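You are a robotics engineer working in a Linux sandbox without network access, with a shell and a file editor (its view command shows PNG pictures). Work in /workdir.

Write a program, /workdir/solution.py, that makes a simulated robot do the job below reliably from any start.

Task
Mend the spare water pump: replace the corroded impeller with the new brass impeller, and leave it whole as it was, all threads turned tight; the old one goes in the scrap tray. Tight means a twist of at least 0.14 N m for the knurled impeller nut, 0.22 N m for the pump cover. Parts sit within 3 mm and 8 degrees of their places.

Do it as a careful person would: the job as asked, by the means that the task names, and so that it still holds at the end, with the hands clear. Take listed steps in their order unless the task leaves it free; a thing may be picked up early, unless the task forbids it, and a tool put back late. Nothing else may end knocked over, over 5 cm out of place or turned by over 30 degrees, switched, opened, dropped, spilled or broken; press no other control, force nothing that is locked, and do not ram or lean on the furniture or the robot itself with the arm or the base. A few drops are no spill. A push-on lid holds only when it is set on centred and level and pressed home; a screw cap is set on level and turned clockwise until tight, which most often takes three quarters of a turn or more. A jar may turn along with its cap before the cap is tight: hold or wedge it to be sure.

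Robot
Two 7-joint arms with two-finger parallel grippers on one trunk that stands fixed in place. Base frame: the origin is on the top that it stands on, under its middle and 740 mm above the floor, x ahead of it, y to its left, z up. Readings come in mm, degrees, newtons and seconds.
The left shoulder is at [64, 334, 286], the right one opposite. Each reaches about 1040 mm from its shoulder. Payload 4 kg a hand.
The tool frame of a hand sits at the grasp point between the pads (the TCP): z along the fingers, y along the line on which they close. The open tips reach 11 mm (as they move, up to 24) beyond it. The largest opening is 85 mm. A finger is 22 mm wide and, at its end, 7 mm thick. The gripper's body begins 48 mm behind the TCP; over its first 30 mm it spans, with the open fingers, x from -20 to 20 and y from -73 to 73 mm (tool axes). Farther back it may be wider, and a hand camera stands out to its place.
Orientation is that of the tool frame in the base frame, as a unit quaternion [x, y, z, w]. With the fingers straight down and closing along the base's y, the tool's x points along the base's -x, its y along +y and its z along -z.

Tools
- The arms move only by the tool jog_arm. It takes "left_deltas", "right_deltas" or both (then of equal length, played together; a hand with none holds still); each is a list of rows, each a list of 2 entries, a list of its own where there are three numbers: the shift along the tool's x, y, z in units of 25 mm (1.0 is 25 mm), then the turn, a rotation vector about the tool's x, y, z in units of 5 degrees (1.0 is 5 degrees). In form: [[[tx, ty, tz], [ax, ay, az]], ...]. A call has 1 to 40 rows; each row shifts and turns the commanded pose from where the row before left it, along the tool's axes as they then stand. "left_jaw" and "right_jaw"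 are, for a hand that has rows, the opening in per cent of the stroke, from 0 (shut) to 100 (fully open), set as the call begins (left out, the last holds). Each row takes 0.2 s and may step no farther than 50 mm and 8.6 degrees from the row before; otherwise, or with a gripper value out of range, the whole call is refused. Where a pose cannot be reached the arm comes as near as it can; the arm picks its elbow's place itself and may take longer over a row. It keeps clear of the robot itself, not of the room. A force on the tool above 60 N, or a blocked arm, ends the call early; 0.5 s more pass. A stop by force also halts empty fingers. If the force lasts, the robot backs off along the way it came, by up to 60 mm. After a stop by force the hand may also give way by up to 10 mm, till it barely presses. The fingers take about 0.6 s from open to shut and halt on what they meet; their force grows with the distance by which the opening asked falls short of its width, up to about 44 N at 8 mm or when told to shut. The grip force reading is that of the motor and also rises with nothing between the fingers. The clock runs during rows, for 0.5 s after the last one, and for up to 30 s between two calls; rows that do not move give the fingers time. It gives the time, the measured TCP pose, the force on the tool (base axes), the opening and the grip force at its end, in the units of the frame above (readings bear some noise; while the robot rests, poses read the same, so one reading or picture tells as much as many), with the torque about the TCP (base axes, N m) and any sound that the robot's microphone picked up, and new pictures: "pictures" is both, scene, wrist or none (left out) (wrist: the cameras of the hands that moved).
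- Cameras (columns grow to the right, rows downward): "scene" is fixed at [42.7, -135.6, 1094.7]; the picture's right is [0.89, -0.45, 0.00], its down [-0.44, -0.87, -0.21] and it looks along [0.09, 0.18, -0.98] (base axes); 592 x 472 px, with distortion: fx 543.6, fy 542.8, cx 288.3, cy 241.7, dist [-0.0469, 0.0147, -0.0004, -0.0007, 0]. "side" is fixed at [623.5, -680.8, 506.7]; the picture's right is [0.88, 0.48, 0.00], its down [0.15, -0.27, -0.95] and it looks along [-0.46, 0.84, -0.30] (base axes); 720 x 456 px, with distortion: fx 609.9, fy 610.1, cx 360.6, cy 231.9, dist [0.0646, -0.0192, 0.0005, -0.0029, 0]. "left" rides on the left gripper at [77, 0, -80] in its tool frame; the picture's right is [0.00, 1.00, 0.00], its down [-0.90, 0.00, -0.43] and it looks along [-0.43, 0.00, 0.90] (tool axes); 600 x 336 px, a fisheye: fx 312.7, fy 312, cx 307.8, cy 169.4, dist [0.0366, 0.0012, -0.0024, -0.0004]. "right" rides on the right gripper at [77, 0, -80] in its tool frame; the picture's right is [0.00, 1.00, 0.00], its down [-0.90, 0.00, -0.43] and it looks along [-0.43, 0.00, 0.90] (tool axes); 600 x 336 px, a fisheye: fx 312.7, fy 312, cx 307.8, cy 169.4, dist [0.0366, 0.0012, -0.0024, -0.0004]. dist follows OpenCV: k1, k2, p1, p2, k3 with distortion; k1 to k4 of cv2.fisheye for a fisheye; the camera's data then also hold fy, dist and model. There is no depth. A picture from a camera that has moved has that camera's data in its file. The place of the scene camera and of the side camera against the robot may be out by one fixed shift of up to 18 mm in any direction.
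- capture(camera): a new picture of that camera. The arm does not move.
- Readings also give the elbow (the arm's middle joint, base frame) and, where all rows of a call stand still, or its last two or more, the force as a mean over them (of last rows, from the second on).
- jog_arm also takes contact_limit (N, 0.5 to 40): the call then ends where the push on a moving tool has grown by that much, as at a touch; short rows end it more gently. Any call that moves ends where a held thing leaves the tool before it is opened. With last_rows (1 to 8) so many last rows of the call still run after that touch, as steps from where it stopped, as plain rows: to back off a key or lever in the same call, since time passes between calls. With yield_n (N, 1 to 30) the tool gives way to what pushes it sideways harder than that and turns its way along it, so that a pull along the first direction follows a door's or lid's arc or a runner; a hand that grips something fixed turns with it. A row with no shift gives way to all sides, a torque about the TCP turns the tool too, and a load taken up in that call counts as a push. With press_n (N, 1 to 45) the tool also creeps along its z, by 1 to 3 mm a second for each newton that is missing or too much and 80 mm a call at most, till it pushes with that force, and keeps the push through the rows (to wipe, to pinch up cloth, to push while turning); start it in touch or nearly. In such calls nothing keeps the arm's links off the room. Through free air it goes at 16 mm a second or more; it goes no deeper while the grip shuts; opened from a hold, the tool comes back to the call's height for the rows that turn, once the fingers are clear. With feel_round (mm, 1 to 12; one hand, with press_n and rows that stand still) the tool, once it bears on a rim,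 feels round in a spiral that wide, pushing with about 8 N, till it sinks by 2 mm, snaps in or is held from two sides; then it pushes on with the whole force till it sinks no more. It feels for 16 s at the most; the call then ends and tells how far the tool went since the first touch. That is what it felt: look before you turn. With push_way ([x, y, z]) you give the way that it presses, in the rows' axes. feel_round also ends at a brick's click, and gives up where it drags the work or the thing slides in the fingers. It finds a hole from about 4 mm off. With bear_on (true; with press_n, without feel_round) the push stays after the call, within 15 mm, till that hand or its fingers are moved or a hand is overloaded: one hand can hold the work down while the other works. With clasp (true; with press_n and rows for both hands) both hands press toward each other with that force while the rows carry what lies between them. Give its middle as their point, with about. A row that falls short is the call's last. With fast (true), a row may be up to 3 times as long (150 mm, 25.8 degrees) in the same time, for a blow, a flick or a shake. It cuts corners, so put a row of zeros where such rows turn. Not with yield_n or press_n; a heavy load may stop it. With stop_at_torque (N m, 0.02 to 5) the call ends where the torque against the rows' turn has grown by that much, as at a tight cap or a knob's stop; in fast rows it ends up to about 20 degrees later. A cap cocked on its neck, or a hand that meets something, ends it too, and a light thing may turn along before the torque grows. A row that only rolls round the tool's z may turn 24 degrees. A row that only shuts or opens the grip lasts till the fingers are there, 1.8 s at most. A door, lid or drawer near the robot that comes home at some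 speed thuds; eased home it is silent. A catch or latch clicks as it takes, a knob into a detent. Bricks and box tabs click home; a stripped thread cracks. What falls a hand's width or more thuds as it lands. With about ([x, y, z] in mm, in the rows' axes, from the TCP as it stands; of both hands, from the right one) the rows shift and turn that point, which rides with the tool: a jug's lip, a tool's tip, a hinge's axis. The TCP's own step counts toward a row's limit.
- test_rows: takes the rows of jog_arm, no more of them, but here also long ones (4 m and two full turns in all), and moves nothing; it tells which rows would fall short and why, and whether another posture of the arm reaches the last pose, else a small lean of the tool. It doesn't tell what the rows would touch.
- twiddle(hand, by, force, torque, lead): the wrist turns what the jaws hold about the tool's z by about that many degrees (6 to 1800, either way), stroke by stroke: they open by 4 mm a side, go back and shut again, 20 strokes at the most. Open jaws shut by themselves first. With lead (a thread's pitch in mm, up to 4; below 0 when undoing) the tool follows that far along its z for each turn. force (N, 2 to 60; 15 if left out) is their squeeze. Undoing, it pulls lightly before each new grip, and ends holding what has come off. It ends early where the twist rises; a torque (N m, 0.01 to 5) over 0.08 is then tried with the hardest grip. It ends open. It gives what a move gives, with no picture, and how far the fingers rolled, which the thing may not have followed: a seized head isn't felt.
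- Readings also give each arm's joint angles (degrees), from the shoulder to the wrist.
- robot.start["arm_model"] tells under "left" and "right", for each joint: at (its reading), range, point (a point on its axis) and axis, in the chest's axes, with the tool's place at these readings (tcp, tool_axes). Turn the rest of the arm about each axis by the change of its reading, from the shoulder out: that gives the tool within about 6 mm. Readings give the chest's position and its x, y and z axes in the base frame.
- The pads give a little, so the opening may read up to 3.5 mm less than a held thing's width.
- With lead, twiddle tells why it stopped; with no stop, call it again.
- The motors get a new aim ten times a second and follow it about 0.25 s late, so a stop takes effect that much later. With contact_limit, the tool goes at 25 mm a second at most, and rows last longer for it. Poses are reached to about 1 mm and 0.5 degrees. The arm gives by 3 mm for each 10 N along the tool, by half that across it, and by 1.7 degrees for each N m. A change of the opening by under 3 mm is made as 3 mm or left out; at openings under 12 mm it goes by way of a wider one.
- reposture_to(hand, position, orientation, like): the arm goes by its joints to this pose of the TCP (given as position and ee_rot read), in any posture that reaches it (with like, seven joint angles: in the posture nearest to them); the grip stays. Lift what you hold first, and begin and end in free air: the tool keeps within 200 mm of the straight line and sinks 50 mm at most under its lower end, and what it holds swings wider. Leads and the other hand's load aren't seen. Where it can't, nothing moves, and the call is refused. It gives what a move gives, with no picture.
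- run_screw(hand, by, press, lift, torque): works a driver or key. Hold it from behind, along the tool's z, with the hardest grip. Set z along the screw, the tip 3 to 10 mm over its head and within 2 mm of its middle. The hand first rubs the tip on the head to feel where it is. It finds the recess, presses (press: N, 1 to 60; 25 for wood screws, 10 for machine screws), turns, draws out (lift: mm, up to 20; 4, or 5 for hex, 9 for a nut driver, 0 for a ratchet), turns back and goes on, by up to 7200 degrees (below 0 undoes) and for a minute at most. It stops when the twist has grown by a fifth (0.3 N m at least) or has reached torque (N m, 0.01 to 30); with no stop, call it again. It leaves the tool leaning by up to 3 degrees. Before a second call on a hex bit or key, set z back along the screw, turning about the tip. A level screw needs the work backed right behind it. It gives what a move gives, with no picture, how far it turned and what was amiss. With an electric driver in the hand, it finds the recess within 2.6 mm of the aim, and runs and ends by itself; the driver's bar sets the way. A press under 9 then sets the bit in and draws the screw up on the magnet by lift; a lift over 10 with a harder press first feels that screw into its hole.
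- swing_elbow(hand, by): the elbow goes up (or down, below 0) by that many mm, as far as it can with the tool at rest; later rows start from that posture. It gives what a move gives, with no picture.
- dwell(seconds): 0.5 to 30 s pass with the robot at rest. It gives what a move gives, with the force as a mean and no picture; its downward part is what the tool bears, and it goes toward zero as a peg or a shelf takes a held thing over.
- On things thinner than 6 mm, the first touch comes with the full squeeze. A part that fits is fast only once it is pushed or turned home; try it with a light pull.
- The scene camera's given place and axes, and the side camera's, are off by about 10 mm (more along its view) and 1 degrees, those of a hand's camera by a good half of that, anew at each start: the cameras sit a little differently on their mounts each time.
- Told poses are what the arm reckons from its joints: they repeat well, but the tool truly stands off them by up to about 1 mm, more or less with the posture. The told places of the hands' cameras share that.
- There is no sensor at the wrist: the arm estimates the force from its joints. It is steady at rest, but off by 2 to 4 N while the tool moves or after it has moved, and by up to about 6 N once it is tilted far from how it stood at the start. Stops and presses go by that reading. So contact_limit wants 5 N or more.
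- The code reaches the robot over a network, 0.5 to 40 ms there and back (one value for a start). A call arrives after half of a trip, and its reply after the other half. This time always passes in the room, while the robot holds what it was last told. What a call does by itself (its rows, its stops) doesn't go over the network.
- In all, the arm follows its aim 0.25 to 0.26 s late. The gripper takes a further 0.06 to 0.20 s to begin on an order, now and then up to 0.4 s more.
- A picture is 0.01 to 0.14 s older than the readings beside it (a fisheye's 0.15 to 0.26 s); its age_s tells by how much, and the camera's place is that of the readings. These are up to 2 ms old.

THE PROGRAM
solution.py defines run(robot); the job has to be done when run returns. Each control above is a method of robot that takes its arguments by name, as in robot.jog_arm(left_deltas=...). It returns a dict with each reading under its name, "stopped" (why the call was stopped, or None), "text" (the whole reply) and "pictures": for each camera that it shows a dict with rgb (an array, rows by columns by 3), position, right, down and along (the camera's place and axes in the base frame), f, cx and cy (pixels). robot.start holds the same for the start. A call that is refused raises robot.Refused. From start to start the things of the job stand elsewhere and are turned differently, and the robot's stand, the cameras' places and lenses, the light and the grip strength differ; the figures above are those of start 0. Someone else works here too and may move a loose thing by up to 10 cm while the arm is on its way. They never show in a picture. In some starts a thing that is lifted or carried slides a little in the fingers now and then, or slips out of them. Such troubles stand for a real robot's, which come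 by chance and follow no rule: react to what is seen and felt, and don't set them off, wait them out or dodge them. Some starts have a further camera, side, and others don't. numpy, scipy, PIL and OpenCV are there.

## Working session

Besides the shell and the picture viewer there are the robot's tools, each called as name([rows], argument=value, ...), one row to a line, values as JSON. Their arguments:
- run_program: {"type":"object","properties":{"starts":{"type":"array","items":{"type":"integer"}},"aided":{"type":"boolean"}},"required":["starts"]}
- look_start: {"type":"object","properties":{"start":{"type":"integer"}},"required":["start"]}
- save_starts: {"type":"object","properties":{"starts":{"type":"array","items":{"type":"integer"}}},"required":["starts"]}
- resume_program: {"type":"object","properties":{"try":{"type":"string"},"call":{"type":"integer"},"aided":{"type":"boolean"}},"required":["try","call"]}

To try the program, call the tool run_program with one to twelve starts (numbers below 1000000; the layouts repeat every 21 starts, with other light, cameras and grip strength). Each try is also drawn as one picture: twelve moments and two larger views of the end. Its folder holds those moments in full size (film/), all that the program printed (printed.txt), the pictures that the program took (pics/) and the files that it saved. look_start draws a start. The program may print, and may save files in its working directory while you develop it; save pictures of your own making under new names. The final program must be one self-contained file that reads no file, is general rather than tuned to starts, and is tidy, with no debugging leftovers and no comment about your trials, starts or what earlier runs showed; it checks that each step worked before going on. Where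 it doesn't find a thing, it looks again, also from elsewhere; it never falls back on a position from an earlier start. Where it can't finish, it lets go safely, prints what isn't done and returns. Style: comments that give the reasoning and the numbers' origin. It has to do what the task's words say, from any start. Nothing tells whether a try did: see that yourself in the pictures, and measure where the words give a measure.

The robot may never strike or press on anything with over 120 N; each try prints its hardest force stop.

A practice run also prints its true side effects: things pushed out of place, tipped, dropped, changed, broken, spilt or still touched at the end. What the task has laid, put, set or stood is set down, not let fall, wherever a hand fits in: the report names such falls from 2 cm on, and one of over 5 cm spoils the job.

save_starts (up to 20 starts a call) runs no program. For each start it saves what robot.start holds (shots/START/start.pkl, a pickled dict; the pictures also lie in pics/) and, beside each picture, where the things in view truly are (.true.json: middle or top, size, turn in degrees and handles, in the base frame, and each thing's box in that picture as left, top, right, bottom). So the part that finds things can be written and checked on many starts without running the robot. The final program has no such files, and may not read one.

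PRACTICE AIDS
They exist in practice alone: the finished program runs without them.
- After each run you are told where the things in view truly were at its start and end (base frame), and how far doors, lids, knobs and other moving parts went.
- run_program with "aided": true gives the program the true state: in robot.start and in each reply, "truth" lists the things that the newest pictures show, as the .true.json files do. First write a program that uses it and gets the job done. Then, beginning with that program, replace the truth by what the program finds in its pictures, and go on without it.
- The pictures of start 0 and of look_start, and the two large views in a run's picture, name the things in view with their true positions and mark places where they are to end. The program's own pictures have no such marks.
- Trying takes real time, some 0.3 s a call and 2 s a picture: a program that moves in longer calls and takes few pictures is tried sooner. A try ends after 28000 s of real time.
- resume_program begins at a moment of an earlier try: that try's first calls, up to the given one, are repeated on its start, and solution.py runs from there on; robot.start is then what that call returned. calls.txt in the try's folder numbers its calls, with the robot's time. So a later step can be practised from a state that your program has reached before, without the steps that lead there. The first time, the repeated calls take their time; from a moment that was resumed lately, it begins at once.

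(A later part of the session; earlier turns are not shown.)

```bash
cd /workdir && cat src/see.py
```

```text
class View:
    """One picture, with the geometry of the camera that took it."""

    def __init__(self, picture, mount=(0, 0, 0, 0, 0, 0), shift=(0, 0)):
        """`mount` is how the camera truly sits: a shift and a turn in its own axes. `shift` is in the base frame."""
        self.picture, self.rgb = picture, picture["rgb"]
        axes = np.column_stack([picture["right"], picture["down"], picture["along"]])
        self.place = picture["position"] + axes @ mount[:3] + np.r_[shift, 0]
        self.axes = axes @ Rotation.from_rotvec(np.radians(mount[3:])).as_matrix()
        self.focal = np.array([picture["f"], picture.get("fy", picture["f"])])
        self.middle = np.array([picture["cx"], picture["cy"]])
        self.last = np.array(self.rgb.shape[1::-1]) - 1  # the last column and row
        self.open = np.ones(self.rgb.shape[:2], "u1")    # the pixels that are not hidden
        self.dist = np.array(picture.get("dist", [0] * 5), float)
        self.fisheye = picture.get("model") == "fisheye"

    def pixels(self, points):
        """Where points of the base frame show in the picture, by OpenCV's lens formulas."""
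        x, y, z = np.moveaxis((points - self.place) @ self.axes, -1, 0)
        k, side = self.dist, np.hypot(x, y) + 1e-9
        angle = np.arctan2(side, z)
        if self.fisheye:
            scale = angle * np.polyval([*k[3::-1], 1], angle ** 2) / side
            u, v = x * scale, y * scale
        else:
            x, y = x / np.maximum(z, 1), y / np.maximum(z, 1)
            r2 = x * x + y * y
            scale = np.polyval([k[4], k[1], k[0], 1], r2)
            u = x * scale + 2 * k[2] * x * y + k[3] * (r2 + 2 * x * x)
            v = y * scale + 2 * k[3] * x * y + k[2] * (r2 + 2 * y * y)
        # Far beyond the picture's corners the formulas fold back, so such points are put outside it.
        ahead = angle < (1.3 if self.fisheye else 0.8)
        return np.where(ahead[..., None], np.stack([u, v], -1) * self.focal + self.middle, -99)

    def pixel_size(self, xy, z):
        return np.linalg.norm(self.place - [*xy, z]) / self.focal[0]

    def hide(self, corners):
        """Leaves out of account what the body with these corners covers in the picture."""
        cv2.fillConvexPoly(self.open, cv2.convexHull(self.pixels(corners).astype("i4")), 0)

    def plan(self, xy, z, count, cell, ways=LEVEL):
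        """A plane through that point, with columns and rows along these two ways: `count` cells to each
        side of it. Gives the log of the colours, and what is in view."""
        uv = self.pixels(grid(count, cell) @ ways + [*xy, z]).astype("f4")
        rgb = cv2.remap(self.rgb, uv[..., 0], uv[..., 1], cv2.INTER_LINEAR, borderMode=cv2.BORDER_REPLICATE)
        return log_colour(rgb.astype("f4")), cv2.remap(self.open, uv[..., 0], uv[..., 1], cv2.INTER_NEAREST) > 0

    def edges(self, xy, z, count, cell, ways=LEVEL):
        """Edges in that plane as complex numbers: twice the edge's direction as the phase, and a
        size that is near 1 for any clear edge, so glare and dim light count alike."""
        colour, seen = self.plan(xy, z, count, cell, ways)
        colour = cv2.GaussianBlur(colour, (0, 0), 0.8)
        slope = (cv2.Sobel(colour, -1, 1, 0) + 1j * cv2.Sobel(colour, -1, 0, 1)) / 8
        faint = 0.03  # a change of 3 % from cell to cell is still wood grain or noise
        size = (np.abs(slope) ** 2).sum(-1) + 3 * faint ** 2
        return (slope ** 2).sum(-1) / size * ndimage.binary_erosion(seen, iterations=2)

    def shows(self, part, xy, z):
        """Whether the picture has the part's colour round that place, by the median of three rings."""
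        ring = part.radius * bearing(np.arange(0, 360, 30)).T
        uv = self.pixels(np.insert(xy + np.concatenate([0.35 * ring, 0.6 * ring, 0.8 * ring]), 2, z, axis=1))
        u, v = np.clip(np.round(uv), 0, self.last).astype(int).T
        return part.colour(*log_colour(np.median(self.rgb[v, u], axis=0)))


def log_colour(rgb):
    return np.log(rgb + 12)  # the 12 keeps the grain of black parts small


def grid(count, cell):
    """Rows and columns of offsets (x, y), `count` cells to each side."""
    steps = np.arange(-count, count + 1) * cell
    return np.dstack(np.meshgrid(steps, steps))


def lattice(reach, cell):
    """The same as a list, from -reach to reach."""
    return grid(reach // cell, cell).reshape(-1, 2)


def circle(radius):
    """A flat shape: its points and their normals, as complex numbers."""
    normals = np.exp(2j * np.pi * np.arange(96) / 96)
    return radius * normals, normals


def oblong(length, width, yaw):
    along = np.linspace(-0.42, 0.42, 24)  # short of the corners, which are rounded
    points = np.concatenate([length / 2 + 1j * width * along, length * along + 0.5j * width])
    normals = np.repeat([1, 1j], along.size)
    turn = np.exp(1j * np.radians(yaw))
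    return np.append(points, -points) * turn, np.append(normals, normals) * turn


def agreement(edges, shape, cell):
    """For each cell, the fit of a flat shape laid round it."""
    points, normals = shape
    half = int(np.abs(points).max() / cell) + 2
    stencil = np.zeros((2 * half + 1, 2 * half + 1), complex)
    column, row = half + points.real / cell, half + points.imag / cell
    for r in (np.floor(row), np.floor(row) + 1):
        for c in (np.floor(column), np.floor(column) + 1):
            share = (1 - np.abs(row - r)) * (1 - np.abs(column - c)) / points.size
            np.add.at(stencil, (r.astype(int), c.astype(int)), share * normals ** 2)
    return sum(cv2.filter2D(pick(edges).astype("f4"), -1, pick(stencil).astype("f4"), borderType=cv2.BORDER_CONSTANT)
               for pick in (np.real, np.imag))


def peaks(fits, xy, cell, reach, most):
    """The best hilltops of a map round xy, as (fit, place). A parabola puts them between the cells."""
    offsets, found = grid(len(fits) // 2, cell), []
    tops = (fits == ndimage.maximum_filter(fits, 7)) & (apart(offsets, (0, 0)) <= reach) & (fits > 0)
    for row, column in sorted(np.argwhere(tops), key=lambda at: -fits[tuple(at)])[:most]:
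        fine = [(c - a) / (2 * (2 * b - a - c) + 1e-9)
                for a, b, c in (fits[row, column - 1:column + 2], fits[row - 1:row + 2, column])]
        found.append((float(fits[row, column]), xy + offsets[row, column] + cell * np.array(fine)))
    return found


def match(view, circles, xy, foot, reach, most=6):
    """Places near xy where an upright part shows. `circles` are its edges: (radius, height over its foot)."""
    cell = view.pixel_size(xy, foot + max(height for _, height in circles))
    count = int((reach + max(radius for radius, _ in circles)) / cell) + 4
    fits = [agreement(view.edges(xy, foot + height, count, cell), circle(radius), cell) for radius, height in circles]
    return peaks(np.mean(fits, axis=0), xy, cell, reach, most)


def match_tray(view, xy, reach):
    """The same for the scrap tray, by its rim, turned any way."""
    cell = max(view.pixel_size(xy, TRAY_RIM), 1.5)
    edges = view.edges(xy, TRAY_RIM, int((reach + TRAY_CORNER + 3) / cell) + 4, cell)
    fits = [agreement(edges, oblong(*TRAY_SIZE, yaw), cell) for yaw in range(0, 180, 4)]
    return peaks(np.max(fits, axis=0), xy, cell, reach, 3)


def sightings(view, part, xy, foot, reach):
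    """Places near xy that have an upright part's edges and colour, as (fit, place), the best first.
    A part in clear view fits by 0.6 to 0.9; glare or fingers in the way bring that down to 0.4."""
    return [(fit, place) for fit, place in match(view, part.edges, xy, foot, reach)
            if fit > 0.35 and view.shows(part, place, foot + part.top / 2)]


def square_yaw(view, xy, z, side):
    """How a square of this side round xy is turned (it repeats every 90 degrees), and how clearly, from 0 to 1."""
    cell = view.pixel_size(xy, z) / 1.5
    count = int(side / cell) + 4
    edges = view.edges(xy, z, count, cell)[apart(grid(count, cell), (0, 0)) < 0.72 * side]  # out to its corners
    total = (edges ** 2 * np.abs(edges)).sum()
    return np.degrees(np.angle(total)) / 4, np.abs(total) / ((np.abs(edges) ** 3).sum() + 1e-9)


def outline(part, axis, sight):
    """The edges of a part that show from the direction `sight`: points, from its middle, and the step at each."""
    disc, rim, hub, top = part.body
    across = np.cross(axis, sight + 1e-6)
    across /= np.linalg.norm(across)
    turn = np.linspace(0, 2 * np.pi, 33)[:, None]
    ring = np.cos(turn) * across + np.sin(turn) * np.cross(across, axis)  # the near half comes first
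    from_top, on_side = sight @ axis > 0, abs(axis[2]) < 0.9
    lines = [radius * ring + height * axis for radius, height in (part.edges if from_top else part.under)]
    for radius, low, high in ((disc, 0, rim), (hub, rim, top)):
        if on_side and high > low:  # the flanks of disc and hub, and the near half of their far ends
            flank, far_end = np.linspace(low, high, 5)[:, None] * axis, (low if from_top else high) * axis
            lines += [flank + radius * across, flank - radius * across, radius * ring[:17] + far_end]
    points = np.concatenate([line[1:] + line[:-1] for line in lines]) / 2
    steps = np.concatenate([np.diff(line, axis=0) for line in lines])
    hidden = np.zeros(len(points), bool)
    if on_side:  # a point is hidden if the ray from it to the camera runs through the part
        rays = points[:, None] + np.arange(3, 2 * disc, 2)[:, None] * sight
        height = rays @ axis
        radius = np.sqrt(np.abs((rays ** 2).sum(-1) - height ** 2))
        inside = (np.abs(height - top / 2) < top / 2 - 0.3) & (radius < np.where(height < rim, disc, hub) - 0.8)
        hidden = inside.any(axis=1)
        hollow = slice(0 if from_top else 32 * len(part.under))  # what is in the underside shows through its mouth
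        hidden[hollow] = ((radius > disc) & (height > 0.3)).any(axis=1)[hollow]
    return points[~hidden] - top / 2 * axis, steps[~hidden]


def likeness(view, part, axes, xy, offsets, ground, cell, strict=1.0):
    """The fit of a part's outline for each of its axes and each offset from xy, in the plane that faces the
    camera there. The share of the outline that lacks the part's colour is taken off, times `strict`."""
    sight = np.r_[xy, ground + part.top / 2] - view.place
    distance = np.linalg.norm(sight)
    sight, across = sight / distance, np.cross(sight, view.axes[:, 1])
    across /= np.linalg.norm(across)
    ways = np.array([across, np.cross(sight, across)])
    count = int(1.6 * (np.abs(offsets).max() + part.radius) / cell)  # out to the corners, and a little more
    plane = xy, ground + part.top / 2, count, cell, ways
    edges, onto, fits = view.edges(*plane).astype("c8"), [1, 1j] @ ways, []
    if not edges.any():  # out of view
        return np.zeros((len(axes), len(offsets)))
    colour = part.colour(*cv2.split(cv2.GaussianBlur(view.plan(*plane)[0], (0, 0), 0.8)))
    colour = ndimage.maximum_filter(colour, 3)  # on the outline, either side may have it
    for axis in axes:
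        points, steps = outline(part, axis, -sight)
        points[:, 2] += part.height(axis) - part.top / 2
        depth = 1 + np.add.outer(offsets @ sight[:2], points @ sight, dtype="f4") / distance
        at = np.add.outer(offsets @ onto[:2], points @ onto, dtype="c8") / (depth * cell) + (count + 0.5) * (1 + 1j)
        at = np.clip(at.imag.astype(int), 0, 2 * count), np.clip(at.real.astype(int), 0, 2 * count)
        way = steps @ onto - (points @ onto) * (steps @ sight) / distance + 1e-6
        length = np.abs(way)
        lack = np.maximum(part.coloured - colour[at] @ length / length.sum(), 0)
        fits.append(-(edges[at] @ (way.conj() ** 2 / length)).real / length.sum() - strict * lack)
    return np.array(fits)


def posture(views, part, xy, reach, ground, axes, trust=0.0):
    """How a part near xy lies: (fit, place, axis, ground). The two views that show it best decide, and
    since glare can take its colour away, that counts less. Up to `trust` is taken off for each of place
    and axis, as they differ from what is believed."""
    cell = max(part.radius / 22, min(view.pixel_size(xy, ground) for view in views))
    offsets = lattice(reach, cell)
    fits = [likeness(view, part, axes, xy, offsets, ground, cell, strict=0.4) for view in views]
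    fits = np.sort(fits, axis=0)[-2:].mean(axis=0)
    fits -= trust * np.add.outer(np.array(axes) @ part.axis < 0.9, apart(offsets, (0, 0)) / reach)
    axis, offset = np.unravel_index(fits.argmax(), fits.shape)
    return float(fits.max()), xy + offsets[offset], axes[axis], ground


def posture_in_head(views, part, xy):
    """The same for a part that lies any way in or on the head of a pump at xy, but for where the shaft is
    (up to 163). The head is full of edges, so all views have to agree and the colour counts in full."""
    cell, grounds = max(part.radius / 13, 1.3), np.arange(min(part.seat, 133) - 1, 166, 5)
    axes, offsets = np.array(part.postures(propped=True)), lattice(42, cell)
    fits = np.mean([[likeness(view, part, axes, xy, offsets, ground, cell) for ground in grounds]
                    for view in views], axis=0)
    middles = np.add.outer(grounds, [part.height(axis) for axis in axes])
    fits -= np.multiply.outer(middles < 165, apart(offsets, (0, 0)) < 10)
    ground, axis, offset = np.unravel_index(fits.argmax(), fits.shape)
    return float(fits.max()), xy + offsets[offset], axes[axis], grounds[ground]


def fit_on_seat(views, part, xy):
    """The fit of a part that sits level on the axis of that pump, home or up to 20 higher."""
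    cell, offsets = max(part.radius / 22, 0.7), lattice(5, 1)
    return np.mean([[likeness(view, part, [UP], xy, offsets, part.seat + rise, cell) for rise in range(0, 21, 4)]
                    for view in views], axis=0).max()


def calibrate(pictures, cover, xy):
    """Finds how the hand's camera sits, from pictures of the dot on the cover taken at several heights
    and yaws: an error of the camera turns with the hand and the dot does not. Gives the dot's place,
    the camera's mount, and in how many pictures the two agree to within 2."""
    height, guess = cover.seat + cover.top, np.r_[xy, np.zeros(6)]
    play = np.array([60, 60, 25, 25, 25, 3, 3, 3])  # five times the errors that are to be expected
    bounds = guess - play, guess + play

    def misses(x):
        """How far each picture puts the dot from x[:2], in mm."""
        views = [(View(picture, x[2:]), dot) for picture, dot in dots]
        return np.reshape([(view.pixels(np.r_[x[:2], height]) - dot) * view.pixel_size(x[:2], height)
                           for view, dot in views], (-1, 2))

    def misfit(x):
        # Weights: the arm's poses are good to about 0.5; the mount is told to about 5, and 0.5 degrees.
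        return np.r_[misses(x).ravel() / 0.5, x[2:5] / 5, x[5:] / 0.5]

    for edges, reach in ((cover.edges, 45), (cover.edges, 20), (cover.edges[:1], 5)):  # the whole cover, then its dot
        views = [View(picture, guess[2:]) for picture in pictures]
        dots = [(view.picture, view.pixels(np.r_[place, height])) for view in views
                for _, place in match(view, edges, guess[:2], cover.seat, reach, 1)]
        for loss in ("soft_l1", "cauchy"):  # a glint taken for the dot loses its weight
            guess = least_squares(misfit, guess, bounds=bounds, loss=loss, f_scale=3).x
    return guess[:2], guess[2:], int(np.sum(apart(misses(guess), (0, 0)) < 2))


class Table:
    """A map of where the table round the pump has been seen bare."""
    COUNT, CELL = 160, 2.5  # 400 to each side

    def __init__(self, middle, feet):
        self.middle, self.places = middle, middle + grid(self.COUNT, self.CELL)
        self.bare = np.zeros(self.places.shape[:2], bool)
        # The hand gets no nearer than 100 to where the robot stands, and a part may stray by 100.
        self.crowded = np.maximum(200 - np.min([apart(self.places, foot) for foot in feet], axis=0), 0)

    def read(self, view):
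        """What a view shows well, and what of that is bare: it has no edges, and the hue of most of the wood
        near the pump. The bounds are as wide as grain and soft shadows make the wood vary."""
        colour, seen = view.plan(self.middle, 0, self.COUNT, self.CELL)
        seen &= apart(self.places, view.place) < 1.2 * view.place[2]  # a flat glance sees under things
        r, g, b = cv2.split(cv2.GaussianBlur(colour, (0, 0), 1.2))
        red, green, light = r - b, g - (r + b) / 2, (r + g + b) / 3
        wood = seen & (red > 0.28) & (apart(self.places, self.middle) < 260)
        if wood.sum() < 300:  # less than a palm of it, too little to judge its hue by
            return seen, np.zeros_like(seen)
        even = np.hypot(cv2.Sobel(light, -1, 1, 0), cv2.Sobel(light, -1, 0, 1)) / 8 < 0.07
        alike = (np.abs(red - np.median(red[wood])) < 0.17) & (np.abs(green - np.median(green[wood])) < 0.05)
        return seen, seen & even & alike

    def add(self, view):
        self.bare |= self.read(view)[1]

    def suspects(self, view, part):
        """The middles of the squares of 40 by 40 in which a view shows some of the part's colour."""
        colour, _ = view.plan(self.middle, 0, self.COUNT, self.CELL)
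        seen, bare = self.read(view)
        share = ndimage.uniform_filter((seen & ~bare & part.colour(*cv2.split(colour))).astype(float), 16)
        return self.places[::16, ::16][share[::16, ::16] > 0.02]

    def cell(self, places):
        steps = np.round((np.asarray(places)[..., :2] - self.middle) / self.CELL) + self.COUNT
        return tuple(np.clip(steps, 0, 2 * self.COUNT).astype(int).T[::-1])

    def under(self, things, margin):
        return np.any([apart(self.places, xy) < radius + margin for xy, radius, *_ in things], axis=0)

    def patches(self):
        """What is bare, without specks and slivers."""
        return ndimage.binary_opening(self.bare, iterations=3)

    def room(self, ground):
        """For each cell, how far that ground reaches all round it."""
        return ndimage.distance_transform_edt(np.pad(ground, 1))[1:-1, 1:-1] * self.CELL

    def spots(self, things, radius, near):
        """Places to lay a part, 35 or more apart: those with room for the fingers as well first, and the nearer."""
        room, places = self.room(self.patches() & ~self.under(things, 0))[::4, ::4], self.places[::4, ::4]
        merit = np.minimum(room, radius + 35) - 0.1 * apart(places, near) - 0.3 * self.crowded[::4, ::4]
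        merit[room < max(radius + 12, 38)] = -np.inf  # 38: the open fingers round the smallest parts
        while np.isfinite(merit.max()):
            best = places[np.unravel_index(merit.argmax(), merit.shape)]
            yield best
            merit[apart(places, best) < 35] = -np.inf

    def known(self, things):
        """A test for places that are 30 inside bare table or known things, so that nothing tall stands there."""
        room = self.room(self.patches() | self.under(things, 30))
        return lambda places: np.all(room[self.cell(places)] > 30)


# ---------------------------------------------------------------------------------------------------------- moving
```

```bash
cd /workdir && cat src/arm.py; cat src/hook.py
```

```text
def tool_axes(yaw, lean=0.0):
    c, s = bearing(yaw)
    down = np.array([[c, s, 0], [s, -c, 0], [0, 0, -1]])
    return down @ Rotation.from_rotvec([0, -np.radians(lean), 0]).as_matrix()


def tool_pose(model, chest, joints):
    """Place and axes of a tool at these joint angles."""
    turn, shift = np.eye(3), np.zeros(3)
    for at, point, axis, joint in zip(model["at"], model["point"], model["axis"], joints):
        one = Rotation.from_rotvec(np.radians(joint - at) * np.array(axis) / np.linalg.norm(axis)).as_matrix()
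        shift = shift + turn @ (point - one @ point)
        turn = turn @ one
    return chest + turn @ model["tcp"] + shift, turn @ np.transpose(model["tool_axes"])


def backed(pose, distance):
    """The pose that lies so far back along the fingers."""
    place, yaw, lean = pose
    return place - distance * tool_axes(yaw, lean)[:, 2], yaw, lean


def tips(width):
    """How far the fingertips reach beyond the TCP at this opening: they swing on arcs, from 11 to 24."""
    return 24 - 13 * (width / 85) ** 3


def pads(width):
    """The same for where the pads bear."""
    return tips(width) - 7


def corner(angle):
    """How far a corner of the fingers, which are 22 wide, dips below that point when they slant so."""
    return np.abs(bearing(angle)) @ [7, 11]


def clearance(balls, things):
    """The least gap between balls (x, y, z, radius) and upright cylinders (place, radius, bottom, top)."""
    z, size = balls[:, 2], balls[:, 3]
    return min((np.hypot(np.maximum(apart(balls, xy) - radius, 0), z - np.clip(z, bottom, top)) - size).min()
               for xy, radius, bottom, top in things)


@dataclass(eq=False)
class Hold:
    """How a part sits in the hand: its middle and axis in the tool's frame, and its width between the pads."""
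    part: Part
    middle: np.ndarray
    axis: np.ndarray
    width: float
    room: float = 7  # between it and each pad of the open hand

    @classmethod
    def on(cls, part, axis=UP, yaw=0, lean=0):
        """The hold that a hand at this yaw and lean has on a part whose axis points that way, if any."""
        axes = tool_axes(yaw, lean)
        hold, (height, aside, width) = cls(part, None, axis @ axes, None), part.rim
        if hold.askew:  # the jaws span all of it, and it turns between them as it will
            height, width = part.top / 2, 2 * part.radius
        elif axis[2] > 0.9 or abs(hold.slant) < (97 if aside else 45):  # beyond 97 the disc is in the way of the hub
            height, aside, width = part.grip - tips(part.width) + corner(hold.slant), 0, part.width
        if width > 75 or aside and abs(hold.slant) < 140:  # the cover is too wide to span: a finger must go into it
            return None
        pinch = (height - part.top / 2) * axis
        pinch[2] = max(pinch[2], 2.5 + corner(lean) - part.height(axis))  # the fingers stay 2.5 over the ground
        hold.middle, hold.width = [0, aside, pads(width)] - pinch @ axes, width
        return hold

    @property
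    def askew(self):
        return abs(self.axis[1]) > 0.3

    @property
    def straight(self):
        return self.axis[2] < -0.99

    @property
    def jaw(self):
        return min(self.width + 2 * self.room, 85)

    @property
    def overhang(self):
        """How far the part stands out to the side of the upright hand."""
        return np.hypot(*self.middle[:2]) + self.part.radius

    @property
    def slant(self):
        """How far the part is tilted toward the camera's side when the hand is upright."""
        return 0 if self.askew else round(np.degrees(np.arctan2(self.axis[0], -self.axis[2])))

    @property
    def leans(self):
        """Those at which to let go, the better first. Taken with a lean to one side and laid with a lean to
        the other, a part is turned by 76. If that does not right it, it is set at rest on its side, or it
        would tumble on onto its head."""
        tilt = 0 if abs(self.slant) - LEAN <= TOPPLE else np.copysign(self.part.tilts[1], self.slant)
        lean = round(np.clip(tilt - self.slant, -LEAN, LEAN))
        return list(dict.fromkeys([lean, round(lean / 2), 0]))

    @property
    def carry(self):
        """The TCP height for crossing the open pump: the highest that can be under a part is the
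        diffuser, at 170, and 16 are left for a part that has slid in the fingers."""
        return self.pose((0, 0), 186, 0, 0)[0][2]

    def pose(self, xy, ground, yaw, lean):
        """The hand's pose when the part touches that ground, with its middle over xy."""
        axes = tool_axes(yaw, lean)
        return np.r_[xy, ground + self.part.height(axes @ self.axis)] - axes @ self.middle, yaw, lean

    def tipping(self, yaw, lean):
        """How far beside its place the part is let go, if it will then tip onto its foot about its lowest edge."""
        part, axis = self.part, tool_axes(yaw, lean) @ self.axis
        return axis[:2] * (part.top / 2 + part.radius * np.hypot(*axis[:2]) / (1 + axis[2])) if axis[2] > 0.5 else 0

    def approach(self, xy, ground, yaw, lean):
        """Three poses along the fingers: clear of the table's things, at the standoff, and at the part."""
        rest, standoff = self.pose(xy, ground, yaw, lean), self.part.standoff
        clear = np.clip((LOW - rest[0][2]) / np.cos(np.radians(lean)), standoff + 10, 140)
        return backed(rest, clear), backed(rest, standoff), rest

    def next_take(self, yaw, lean):
        """The hold, yaw and lean for taking the part again once it is let go: toward its top, if it is still tipped."""
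        tipped = abs(self.slant + lean) > TOPPLE
        axis = self.part.settled(tool_axes(yaw, lean) @ self.axis) if tipped else UP
        lean = tipped * np.copysign(LEAN, self.slant)
        return Hold.on(self.part, axis, yaw, lean), yaw, lean

    def balls(self, pose):
        """The open hand as balls round its told sizes: fingers and body; and last wrist, camera and part."""
        fingers = [(0, side * (self.jaw / 2 + out), z, radius) for side in (-1, 1)
                   for out, z, radius in ((3, 14, 11), (9, -10, 14), (18, -35, 17), (25, -62, 21))]
        body = [(0, 0, -62, 21), (0, 0, -105, 42), (0, 0, -150, 45)]
        balls = np.array(fingers + body + [(0, 0, -200, 60), (77, 0, -85, 30), (*self.middle, self.part.radius)])
        return np.column_stack([pose[0] + balls[:, :3] @ tool_axes(*pose[1:]).T, balls[:, 3]])

    def sweep(self, way, loaded):
        """The same all along straight legs through these poses."""
        poses = [tuple(a + (b - a) * share for a, b in zip(*leg))
                 for leg in zip(way, way[1:]) for share in np.linspace(0, 1, 7)]
        return np.concatenate([self.balls(pose)[:None if loaded else -1] for pose in poses])


class Arm:
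    """The left arm. Rows add to the commanded pose, not the measured one, so that is kept here as `aim`."""

    def __init__(self, robot):
        self.robot, self.read = robot, robot.start
        self.load = None  # a Hold
        self.aim = self.aim_axes = self.yaw = None
        self.lean = 0.0
        self.take_measured()

    @property
    def place(self):
        return np.array(self.read["left_position"], float)

    @property
    def axes(self):
        return Rotation.from_quat(self.read["left_ee_rot"]).as_matrix()

    @property
    def joints(self):
        return self.read["left_joint angles"]

    @property
    def width(self):
        return self.read["left_width"]

    @property
    def pose(self):
        return self.aim.copy(), self.yaw, self.lean

    def finger(self, side):
        """The corners of the last 45 of a finger, which thickens from 7 to 20 on the way."""
        inner, tip = self.width / 2, tips(self.width)
        outline = (inner, tip), (inner + 7, tip), (inner, tip - 45), (inner + 20, tip - 45)
        return self.place + np.array([(x, side * y, z) for x in (-11, 11) for y, z in outline]) @ self.axes.T

    def straight_yaw(self, xy):
        """The yaw over xy at which the wrist is in the middle of its range."""
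        return heading(np.asarray(xy[:2]) - self.robot.start["arm_model"]["left"]["point"][0][:2])

    def take_measured(self):
        """In free air, and after most stops, the arm is commanded to where it is."""
        self.aim, self.aim_axes = self.place, self.axes
        rough = self.straight_yaw(self.aim) - self.joints[6]  # tells which full turn it is in
        self.yaw = rough + wrap(heading([-self.aim_axes[1, 1], self.aim_axes[0, 1]]) - rough)

    def settle(self):
        """Lets the arm come to rest in free air. Friction leaves it within 0.6 of the commanded place;
        what is beyond that has crept into the reckoning here, and is taken out."""
        self.send([STILL])
        off = self.place - self.aim
        self.aim = self.aim + off - np.clip(off, -0.6, 0.6)

    def rows(self, way, step=48, turn=8):
        """Rows for straight legs through these poses. A row may be 50 and 8.6 degrees long, a mere roll 24."""
        place, axes, yaw, lean, rows = self.aim, self.aim_axes, self.yaw, self.lean, []
        for goal, to_yaw, to_lean in way:
            shift = np.asarray(goal, float) - place
            askew = Rotation.from_matrix(tool_axes(yaw, lean).T @ axes).as_rotvec()  # left over from a stop
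            angle = np.hypot(to_yaw - yaw, to_lean - lean) + np.degrees(np.linalg.norm(askew))
            roll = np.allclose([*shift, *askew, lean, to_lean], 0)
            count = int(np.ceil(max(np.linalg.norm(shift) / step, angle / max(turn, 23 * roll)) - 1e-6))
            for share in np.arange(1, count + 1) / count:
                then = tool_axes(yaw + (to_yaw - yaw) * share, lean + (to_lean - lean) * share)
                then = then @ Rotation.from_rotvec(askew * (1 - share)).as_matrix()
                rows.append([np.round(axes.T @ shift / count / 25, 6).tolist(),
                             np.round(np.degrees(Rotation.from_matrix(axes.T @ then).as_rotvec()) / 5, 6).tolist()])
                axes = then
            place, yaw, lean = place + shift, to_yaw, to_lean
        return rows or [STILL]

    def reaches(self, *way):
        rows = self.rows(way, step=1000, turn=20)
        if len(rows) > 40:  # short turns keep to the real path, but only 40 rows can be tested
            rows = self.rows(way, step=1000, turn=60)
        try:
            return "every row is in reach" in self.robot.test_rows(left_deltas=rows)["text"]
        except self.robot.Refused:  # longer than can be tested
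            return False

    def send(self, rows, **options):
        """Runs rows, and tells why they were stopped, if they were. Raises Slip if the load is gone."""
        for first in range(0, len(rows), 40):
            self.read = self.robot.jog_arm(left_deltas=rows[first:first + 40], **options)
            stop = self.read["stopped"] or ""
            if self.load and ("left the tool" in stop or not self.holds(self.load)):
                raise Slip(f"the {self.load.part.name} slipped from the fingers")
            if stop:
                return stop
        return ""

    def run(self, way, step, **options):
        rows = self.rows(way, step)
        place, self.yaw, self.lean = way[-1]
        self.aim, self.aim_axes = np.array(place, float), tool_axes(self.yaw, self.lean)
        return self.send(rows, **options)

    def is_off(self):
        """By more than a push of 20 N or a tight thread would deflect it."""
        turned = np.degrees(Rotation.from_matrix(self.axes.T @ self.aim_axes).magnitude())
        return np.linalg.norm(self.place - self.aim) > 6 or turned > 5

    def check(self, stop):
        """A pose out of reach is not told as a stop, so the measured pose is compared too, once the
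        arm has had time to catch up."""
        if not stop and self.is_off():
            stop = self.send([STILL] * 5)
        if stop or self.is_off():
            self.take_measured()
            raise Blocked(f"the arm did not get where it was sent ({stop or 'out of reach'})")

    def travel(self, way, **options):
        """A load goes at half speed, 120 mm/s, so that it is not flung if it slips."""
        self.check(self.run(way, 24 if self.load else 48, **options))

    def move(self, place, yaw=None, lean=None):
        self.travel([(place, self.yaw if yaw is None else yaw, self.lean if lean is None else lean)])

    def roll(self, yaw):
        self.move(self.aim, yaw)

    def slide(self, shift, step=4, force=7):
        """Moves gently by that much. True if something holds it back. The force reading wanders by
        some 4 N, so a touch counts only if a second push gets no farther."""
        goal, along = (self.aim + shift, self.yaw, self.lean), shift / (np.linalg.norm(shift) + 1e-9)
        while True:
            before = self.place
            stop = self.run([goal], step, contact_limit=force)
            short = along @ (self.aim - self.place)
            if "row's line" in stop:  # a touch, which leaves the commanded pose on the way
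                self.aim -= short * along
                if along @ (self.place - before) < 1.5:
                    return True
            elif short > 3.5 and not stop and "out of reach" not in self.read["text"]:  # touched too late for a stop
                self.move(self.aim - short * along)
                return True
            else:
                self.check(stop)
                return False

    def slide_to(self, z, **options):
        return self.slide((z - self.aim[2]) * UP, **options)

    def press(self, rows, **options):
        """Rows with a steady push. They leave the commanded pose some mm off, until `come_free`."""
        self.send(rows, **options)
        self.take_measured()

    def come_free(self, z):
        """Rises out of touch, where the commanded pose can be read off the measured one again."""
        self.send(self.rows([(np.r_[self.aim[:2], z], self.yaw, self.lean)], 15) + [STILL] * 2)
        self.take_measured()

    def holds(self, hold):
        """The pads give by some 2, and a part is up to a tenth wider at its corners than at its flats.
        One that is askew may turn to any width. Empty fingers that are shut read 3."""
        play = hold.width - 3 if hold.askew else max(3.5, hold.width / 10)
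        return self.read["left_finger_force"] > 8 and abs(self.width - hold.width) < play

    def grip(self, hold):
        self.send([STILL], left_jaw=0)
        if not self.holds(hold):
            raise Slip(f"the fingers missed the {hold.part.name}")
        self.load = hold

    def open(self, width):
        self.load = None
        self.send([STILL], left_jaw=min(width / 0.85, 100))

    def reposture(self, hand, joints, pose=None):
        """Goes to these joint angles, or to a (place, axes) in the posture nearest to them."""
        model, chest = self.robot.start["arm_model"][hand], np.array(self.read["chest position"])
        place, axes = pose or tool_pose(model, chest, joints)
        self.read = self.robot.reposture_to(hand=hand, position=place.tolist(), like=list(joints),
                                            orientation=Rotation.from_matrix(axes).as_quat().tolist())
        if self.read["stopped"]:
            raise Trouble(f"the {hand} arm was stopped ({self.read['stopped']})")


# --------------------------------------------------------------------------------------------------------- the job



# ======================= DEV HOOK (not in the final program) =======================
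import functools, pickle, time, traceback
_L = open('log.txt', 'w'); _T = {}; _N = {'reach': 0, 'look': 0}; _J = []; _NOTE = []; _CHEAT = False
np.set_printoptions(precision=1, suppress=True, linewidth=200)
_NAMES = {'pump cover': 'pump cover', 'diffuser ring': 'diffuser ring', 'impeller nut': 'knurled impeller nut', 'corroded impeller': 'corroded impeller', 'brass impeller': 'new brass impeller'}
def _log(*a): print(*a, file=_L, flush=True)
def _truth(r):
    for t in r.get('truth') or []: _T[t['name']] = t
def _true(part):
    t = _T.get(_NAMES[part.name]); return t and (np.array(t['centre']), t.get('yaw'), t.get('tilt'))
def _belief(p): return f"{p.place} g{p.ground} tilt {np.degrees(np.arccos(p.axis[2])):.0f} yaw {p.yaw:.0f}"
_send = Arm.send
def _send2(self, rows, **o):
    try: return _send(self, rows, **o)
    finally:
        r = self.read; _truth(r); heard = [l for l in r['text'].split('\n') if 'heard' in l]
        _log(f"    t={r['time_s']:.1f} n={len(rows)} {o} p={self.place} d={self.place - self.aim} yaw={self.yaw:.0f} lean={self.lean} F={r['left_ft_force']} Tz={r['left_ft_torque'][2]} w={r['left_width']} g={r['left_finger_force']}", 'J=%s E=%s' % (np.round(r['left_joint angles']).astype(int).tolist(), r['left_elbow'][2]) if len(rows) > 6 else '', (r['stopped'] or '')[:150], *heard)
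        for l in r['text'].split('\n'):
            if 'out of reach' in l: _log('    REACH', l[:300])
        if heard: _NOTE.append(f"t={r['time_s']:.0f} {heard[0][7:30]}")
        if 'feel_round' in o or 'press_n' in o: _NOTE.append(f"t={r['time_s']:.0f} {'feel' if 'feel_round' in o else 'rock'} {self.load and self.load.part.name[:8]} z={self.place[2]}")
Arm.send = _send2
class _Rec:
    def __init__(s, r): s._r = r; s._f = open('calls.pkl', 'wb'); pickle.dump(dict(r.start), s._f)
    def __getattr__(s, n):
        f = getattr(s._r, n)
        if n in ('start', 'Refused'): return f
        def g(**k):
            try: r = f(**k)
            except s._r.Refused as e: pickle.dump((n, k, str(e)), s._f); s._f.flush(); raise
            pickle.dump((n, k, {a: b for a, b in r.items() if a != 'truth'}), s._f); s._f.flush(); return r
        return g
class _Proxy:
    def __init__(s, r): s._r = _Rec(r)
    def __getattr__(s, n): return getattr(s._r, n)
    def test_rows(s, **k):
        _N['reach'] += 1; r = s._r.test_rows(**k); t = r['text']
        _WHY.append('ok' if 'every row is in reach' in t else 'arm' if 'other arm' in t else 'body' if "robot's body" in t else 'joint' if 'at its end' in t else 'other'); _TXT[:] = [t]
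        return r
_WHY = []; _TXT = []
def _look(self):
    self.arm.settle()
    r = self.robot.capture(camera='left'); _truth(r); _N['look'] += 1
    view = View(r['pictures']['left'], self.mount, self.shift)
    for side in (-1, 1): view.hide(self.arm.finger(side))
    state = dict(fingers=[self.arm.finger(s) for s in (-1, 1)], shift=self.shift, axis=self.axis, tray=self.tray, yaws=self.yaws, t=self.arm.read['time_s'], misses=list(self.misses), truth=dict(_T),
                 parts={p.name: {k: v for k, v in vars(p).items() if k in ('place', 'axis', 'ground', 'yaw', 'in_pump', 'loose', 'seat_yaw')} for p in self.parts})
    pickle.dump((view.picture, self.mount, self.arm.pose, r.get('truth'), list(_J), state), open(f"look{_N['look']:03d}.pkl", 'wb'))
    _log('    LOOK', _N['look'])
    if self.table: self.table.add(view)
    return view
Job.look = _look
_posture = posture
def posture(views, part, xy, reach, *a, **k):
    out = _posture(views, part, xy, reach, *a, **k)
    if _J and _J[-1].startswith('spot'): _log('    FIT %.2f' % out[0], out[1:])
    return out
def _wrong(part):
    t = _true(part)
    if not t or part.in_pump: return False
    cls = lambda tilt: 0 if tilt < 40 else 1 if tilt < 150 else 0 if part.name == 'impeller nut' else 2
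    return apart(part.place, t[0]) > 8 or cls(t[2]) != cls(np.degrees(np.arccos(part.axis[2])))
def _wrap(name):
    f = getattr(Job, name)
    @functools.wraps(f)
    def g(self, *a, **k):
        part = next((x for x in a if isinstance(x, Part)), self.arm.load and self.arm.load.part); n = _N['reach']; t0 = time.process_time()
        _J.append(name + (':' + part.name if part else ''))
        if name not in ('route', 'straighten', 'lay'): _log('>' * len(_J), _J[-1], f"t={self.arm.read['time_s']:.0f}")
        try:
            out = f(self, *a, **k)
            if name == 'route': _log('    ROUTE', a[1], 'slant', a[0][0][0].slant, out and (out[1].slant, out[1].width, len(out[0]), out[0][-1]), 'tests', {w: _WHY[n:].count(w) for w in set(_WHY[n:])})
            elif name == 'lay': _log('    LAY', a, out, 'tests', {w: _WHY[n:].count(w) for w in set(_WHY[n:])})
            elif name in ('sight_pump', 'unscrew'): _log('    AXIS', out, self.axis, np.round(self.mount, 2).tolist(), self.yaws, _true(self.cover))
            elif name == 'find_shaft': _log('    SHAFT', self.old.yaw - 22.5, _true(self.old))
            elif name == 'find_tray': _log('    TRAY', self.tray, _T.get('scrap tray', {}).get('centre'))
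            elif name in ('find_part', 'spot', 'recover'):
                bad = out is not False and _wrong(part)
                _log('    PART', out, _belief(part), part.in_pump, 'true', _true(part), 'WRONG' * int(bad), f'cpu {time.process_time() - t0:.1f}')
                if bad and name != 'recover': _NOTE.append(f"t={self.arm.read['time_s']:.0f} WRONG {_J[-1][:14]}")
                if bad and _CHEAT and name == 'find_part':
                    t = _true(part); part.place = t[0][:2]; part.ground = 0
            elif out is not None: _log('    =', name, out)
            if out is False and name in ('seat', 'spot', 'screw_on', 'stands_home', 'sight_pump'): _NOTE.append(f"t={self.arm.read['time_s']:.0f} FALSE {_J[-1][:16]}")
            return out
        except Exception as e:
            _log('    !!', name, repr(e)); raise
        finally: _J.pop()
    setattr(Job, name, g)
for _n in 'find_pump sight_pump find_tray find_impeller find_part spot find_shaft route straighten pick fish lay lay_aside take_out recover unscrew screw_on stands_home seat put_aside scrap refit let_go'.split(): _wrap(_n)
_run = run
def run(robot):
    _truth(robot.start); box = []; init = Job.__init__
    def init2(self, r): init(self, r); box.append(self)
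    Job.__init__ = init2
    try: _run(_Proxy(robot))
    except Exception: print(traceback.format_exc()[-600:]); _log(traceback.format_exc())
    print(f"t={box[0].arm.read['time_s']:.0f}", _N, *_NOTE[:14], sep=' | ')
```

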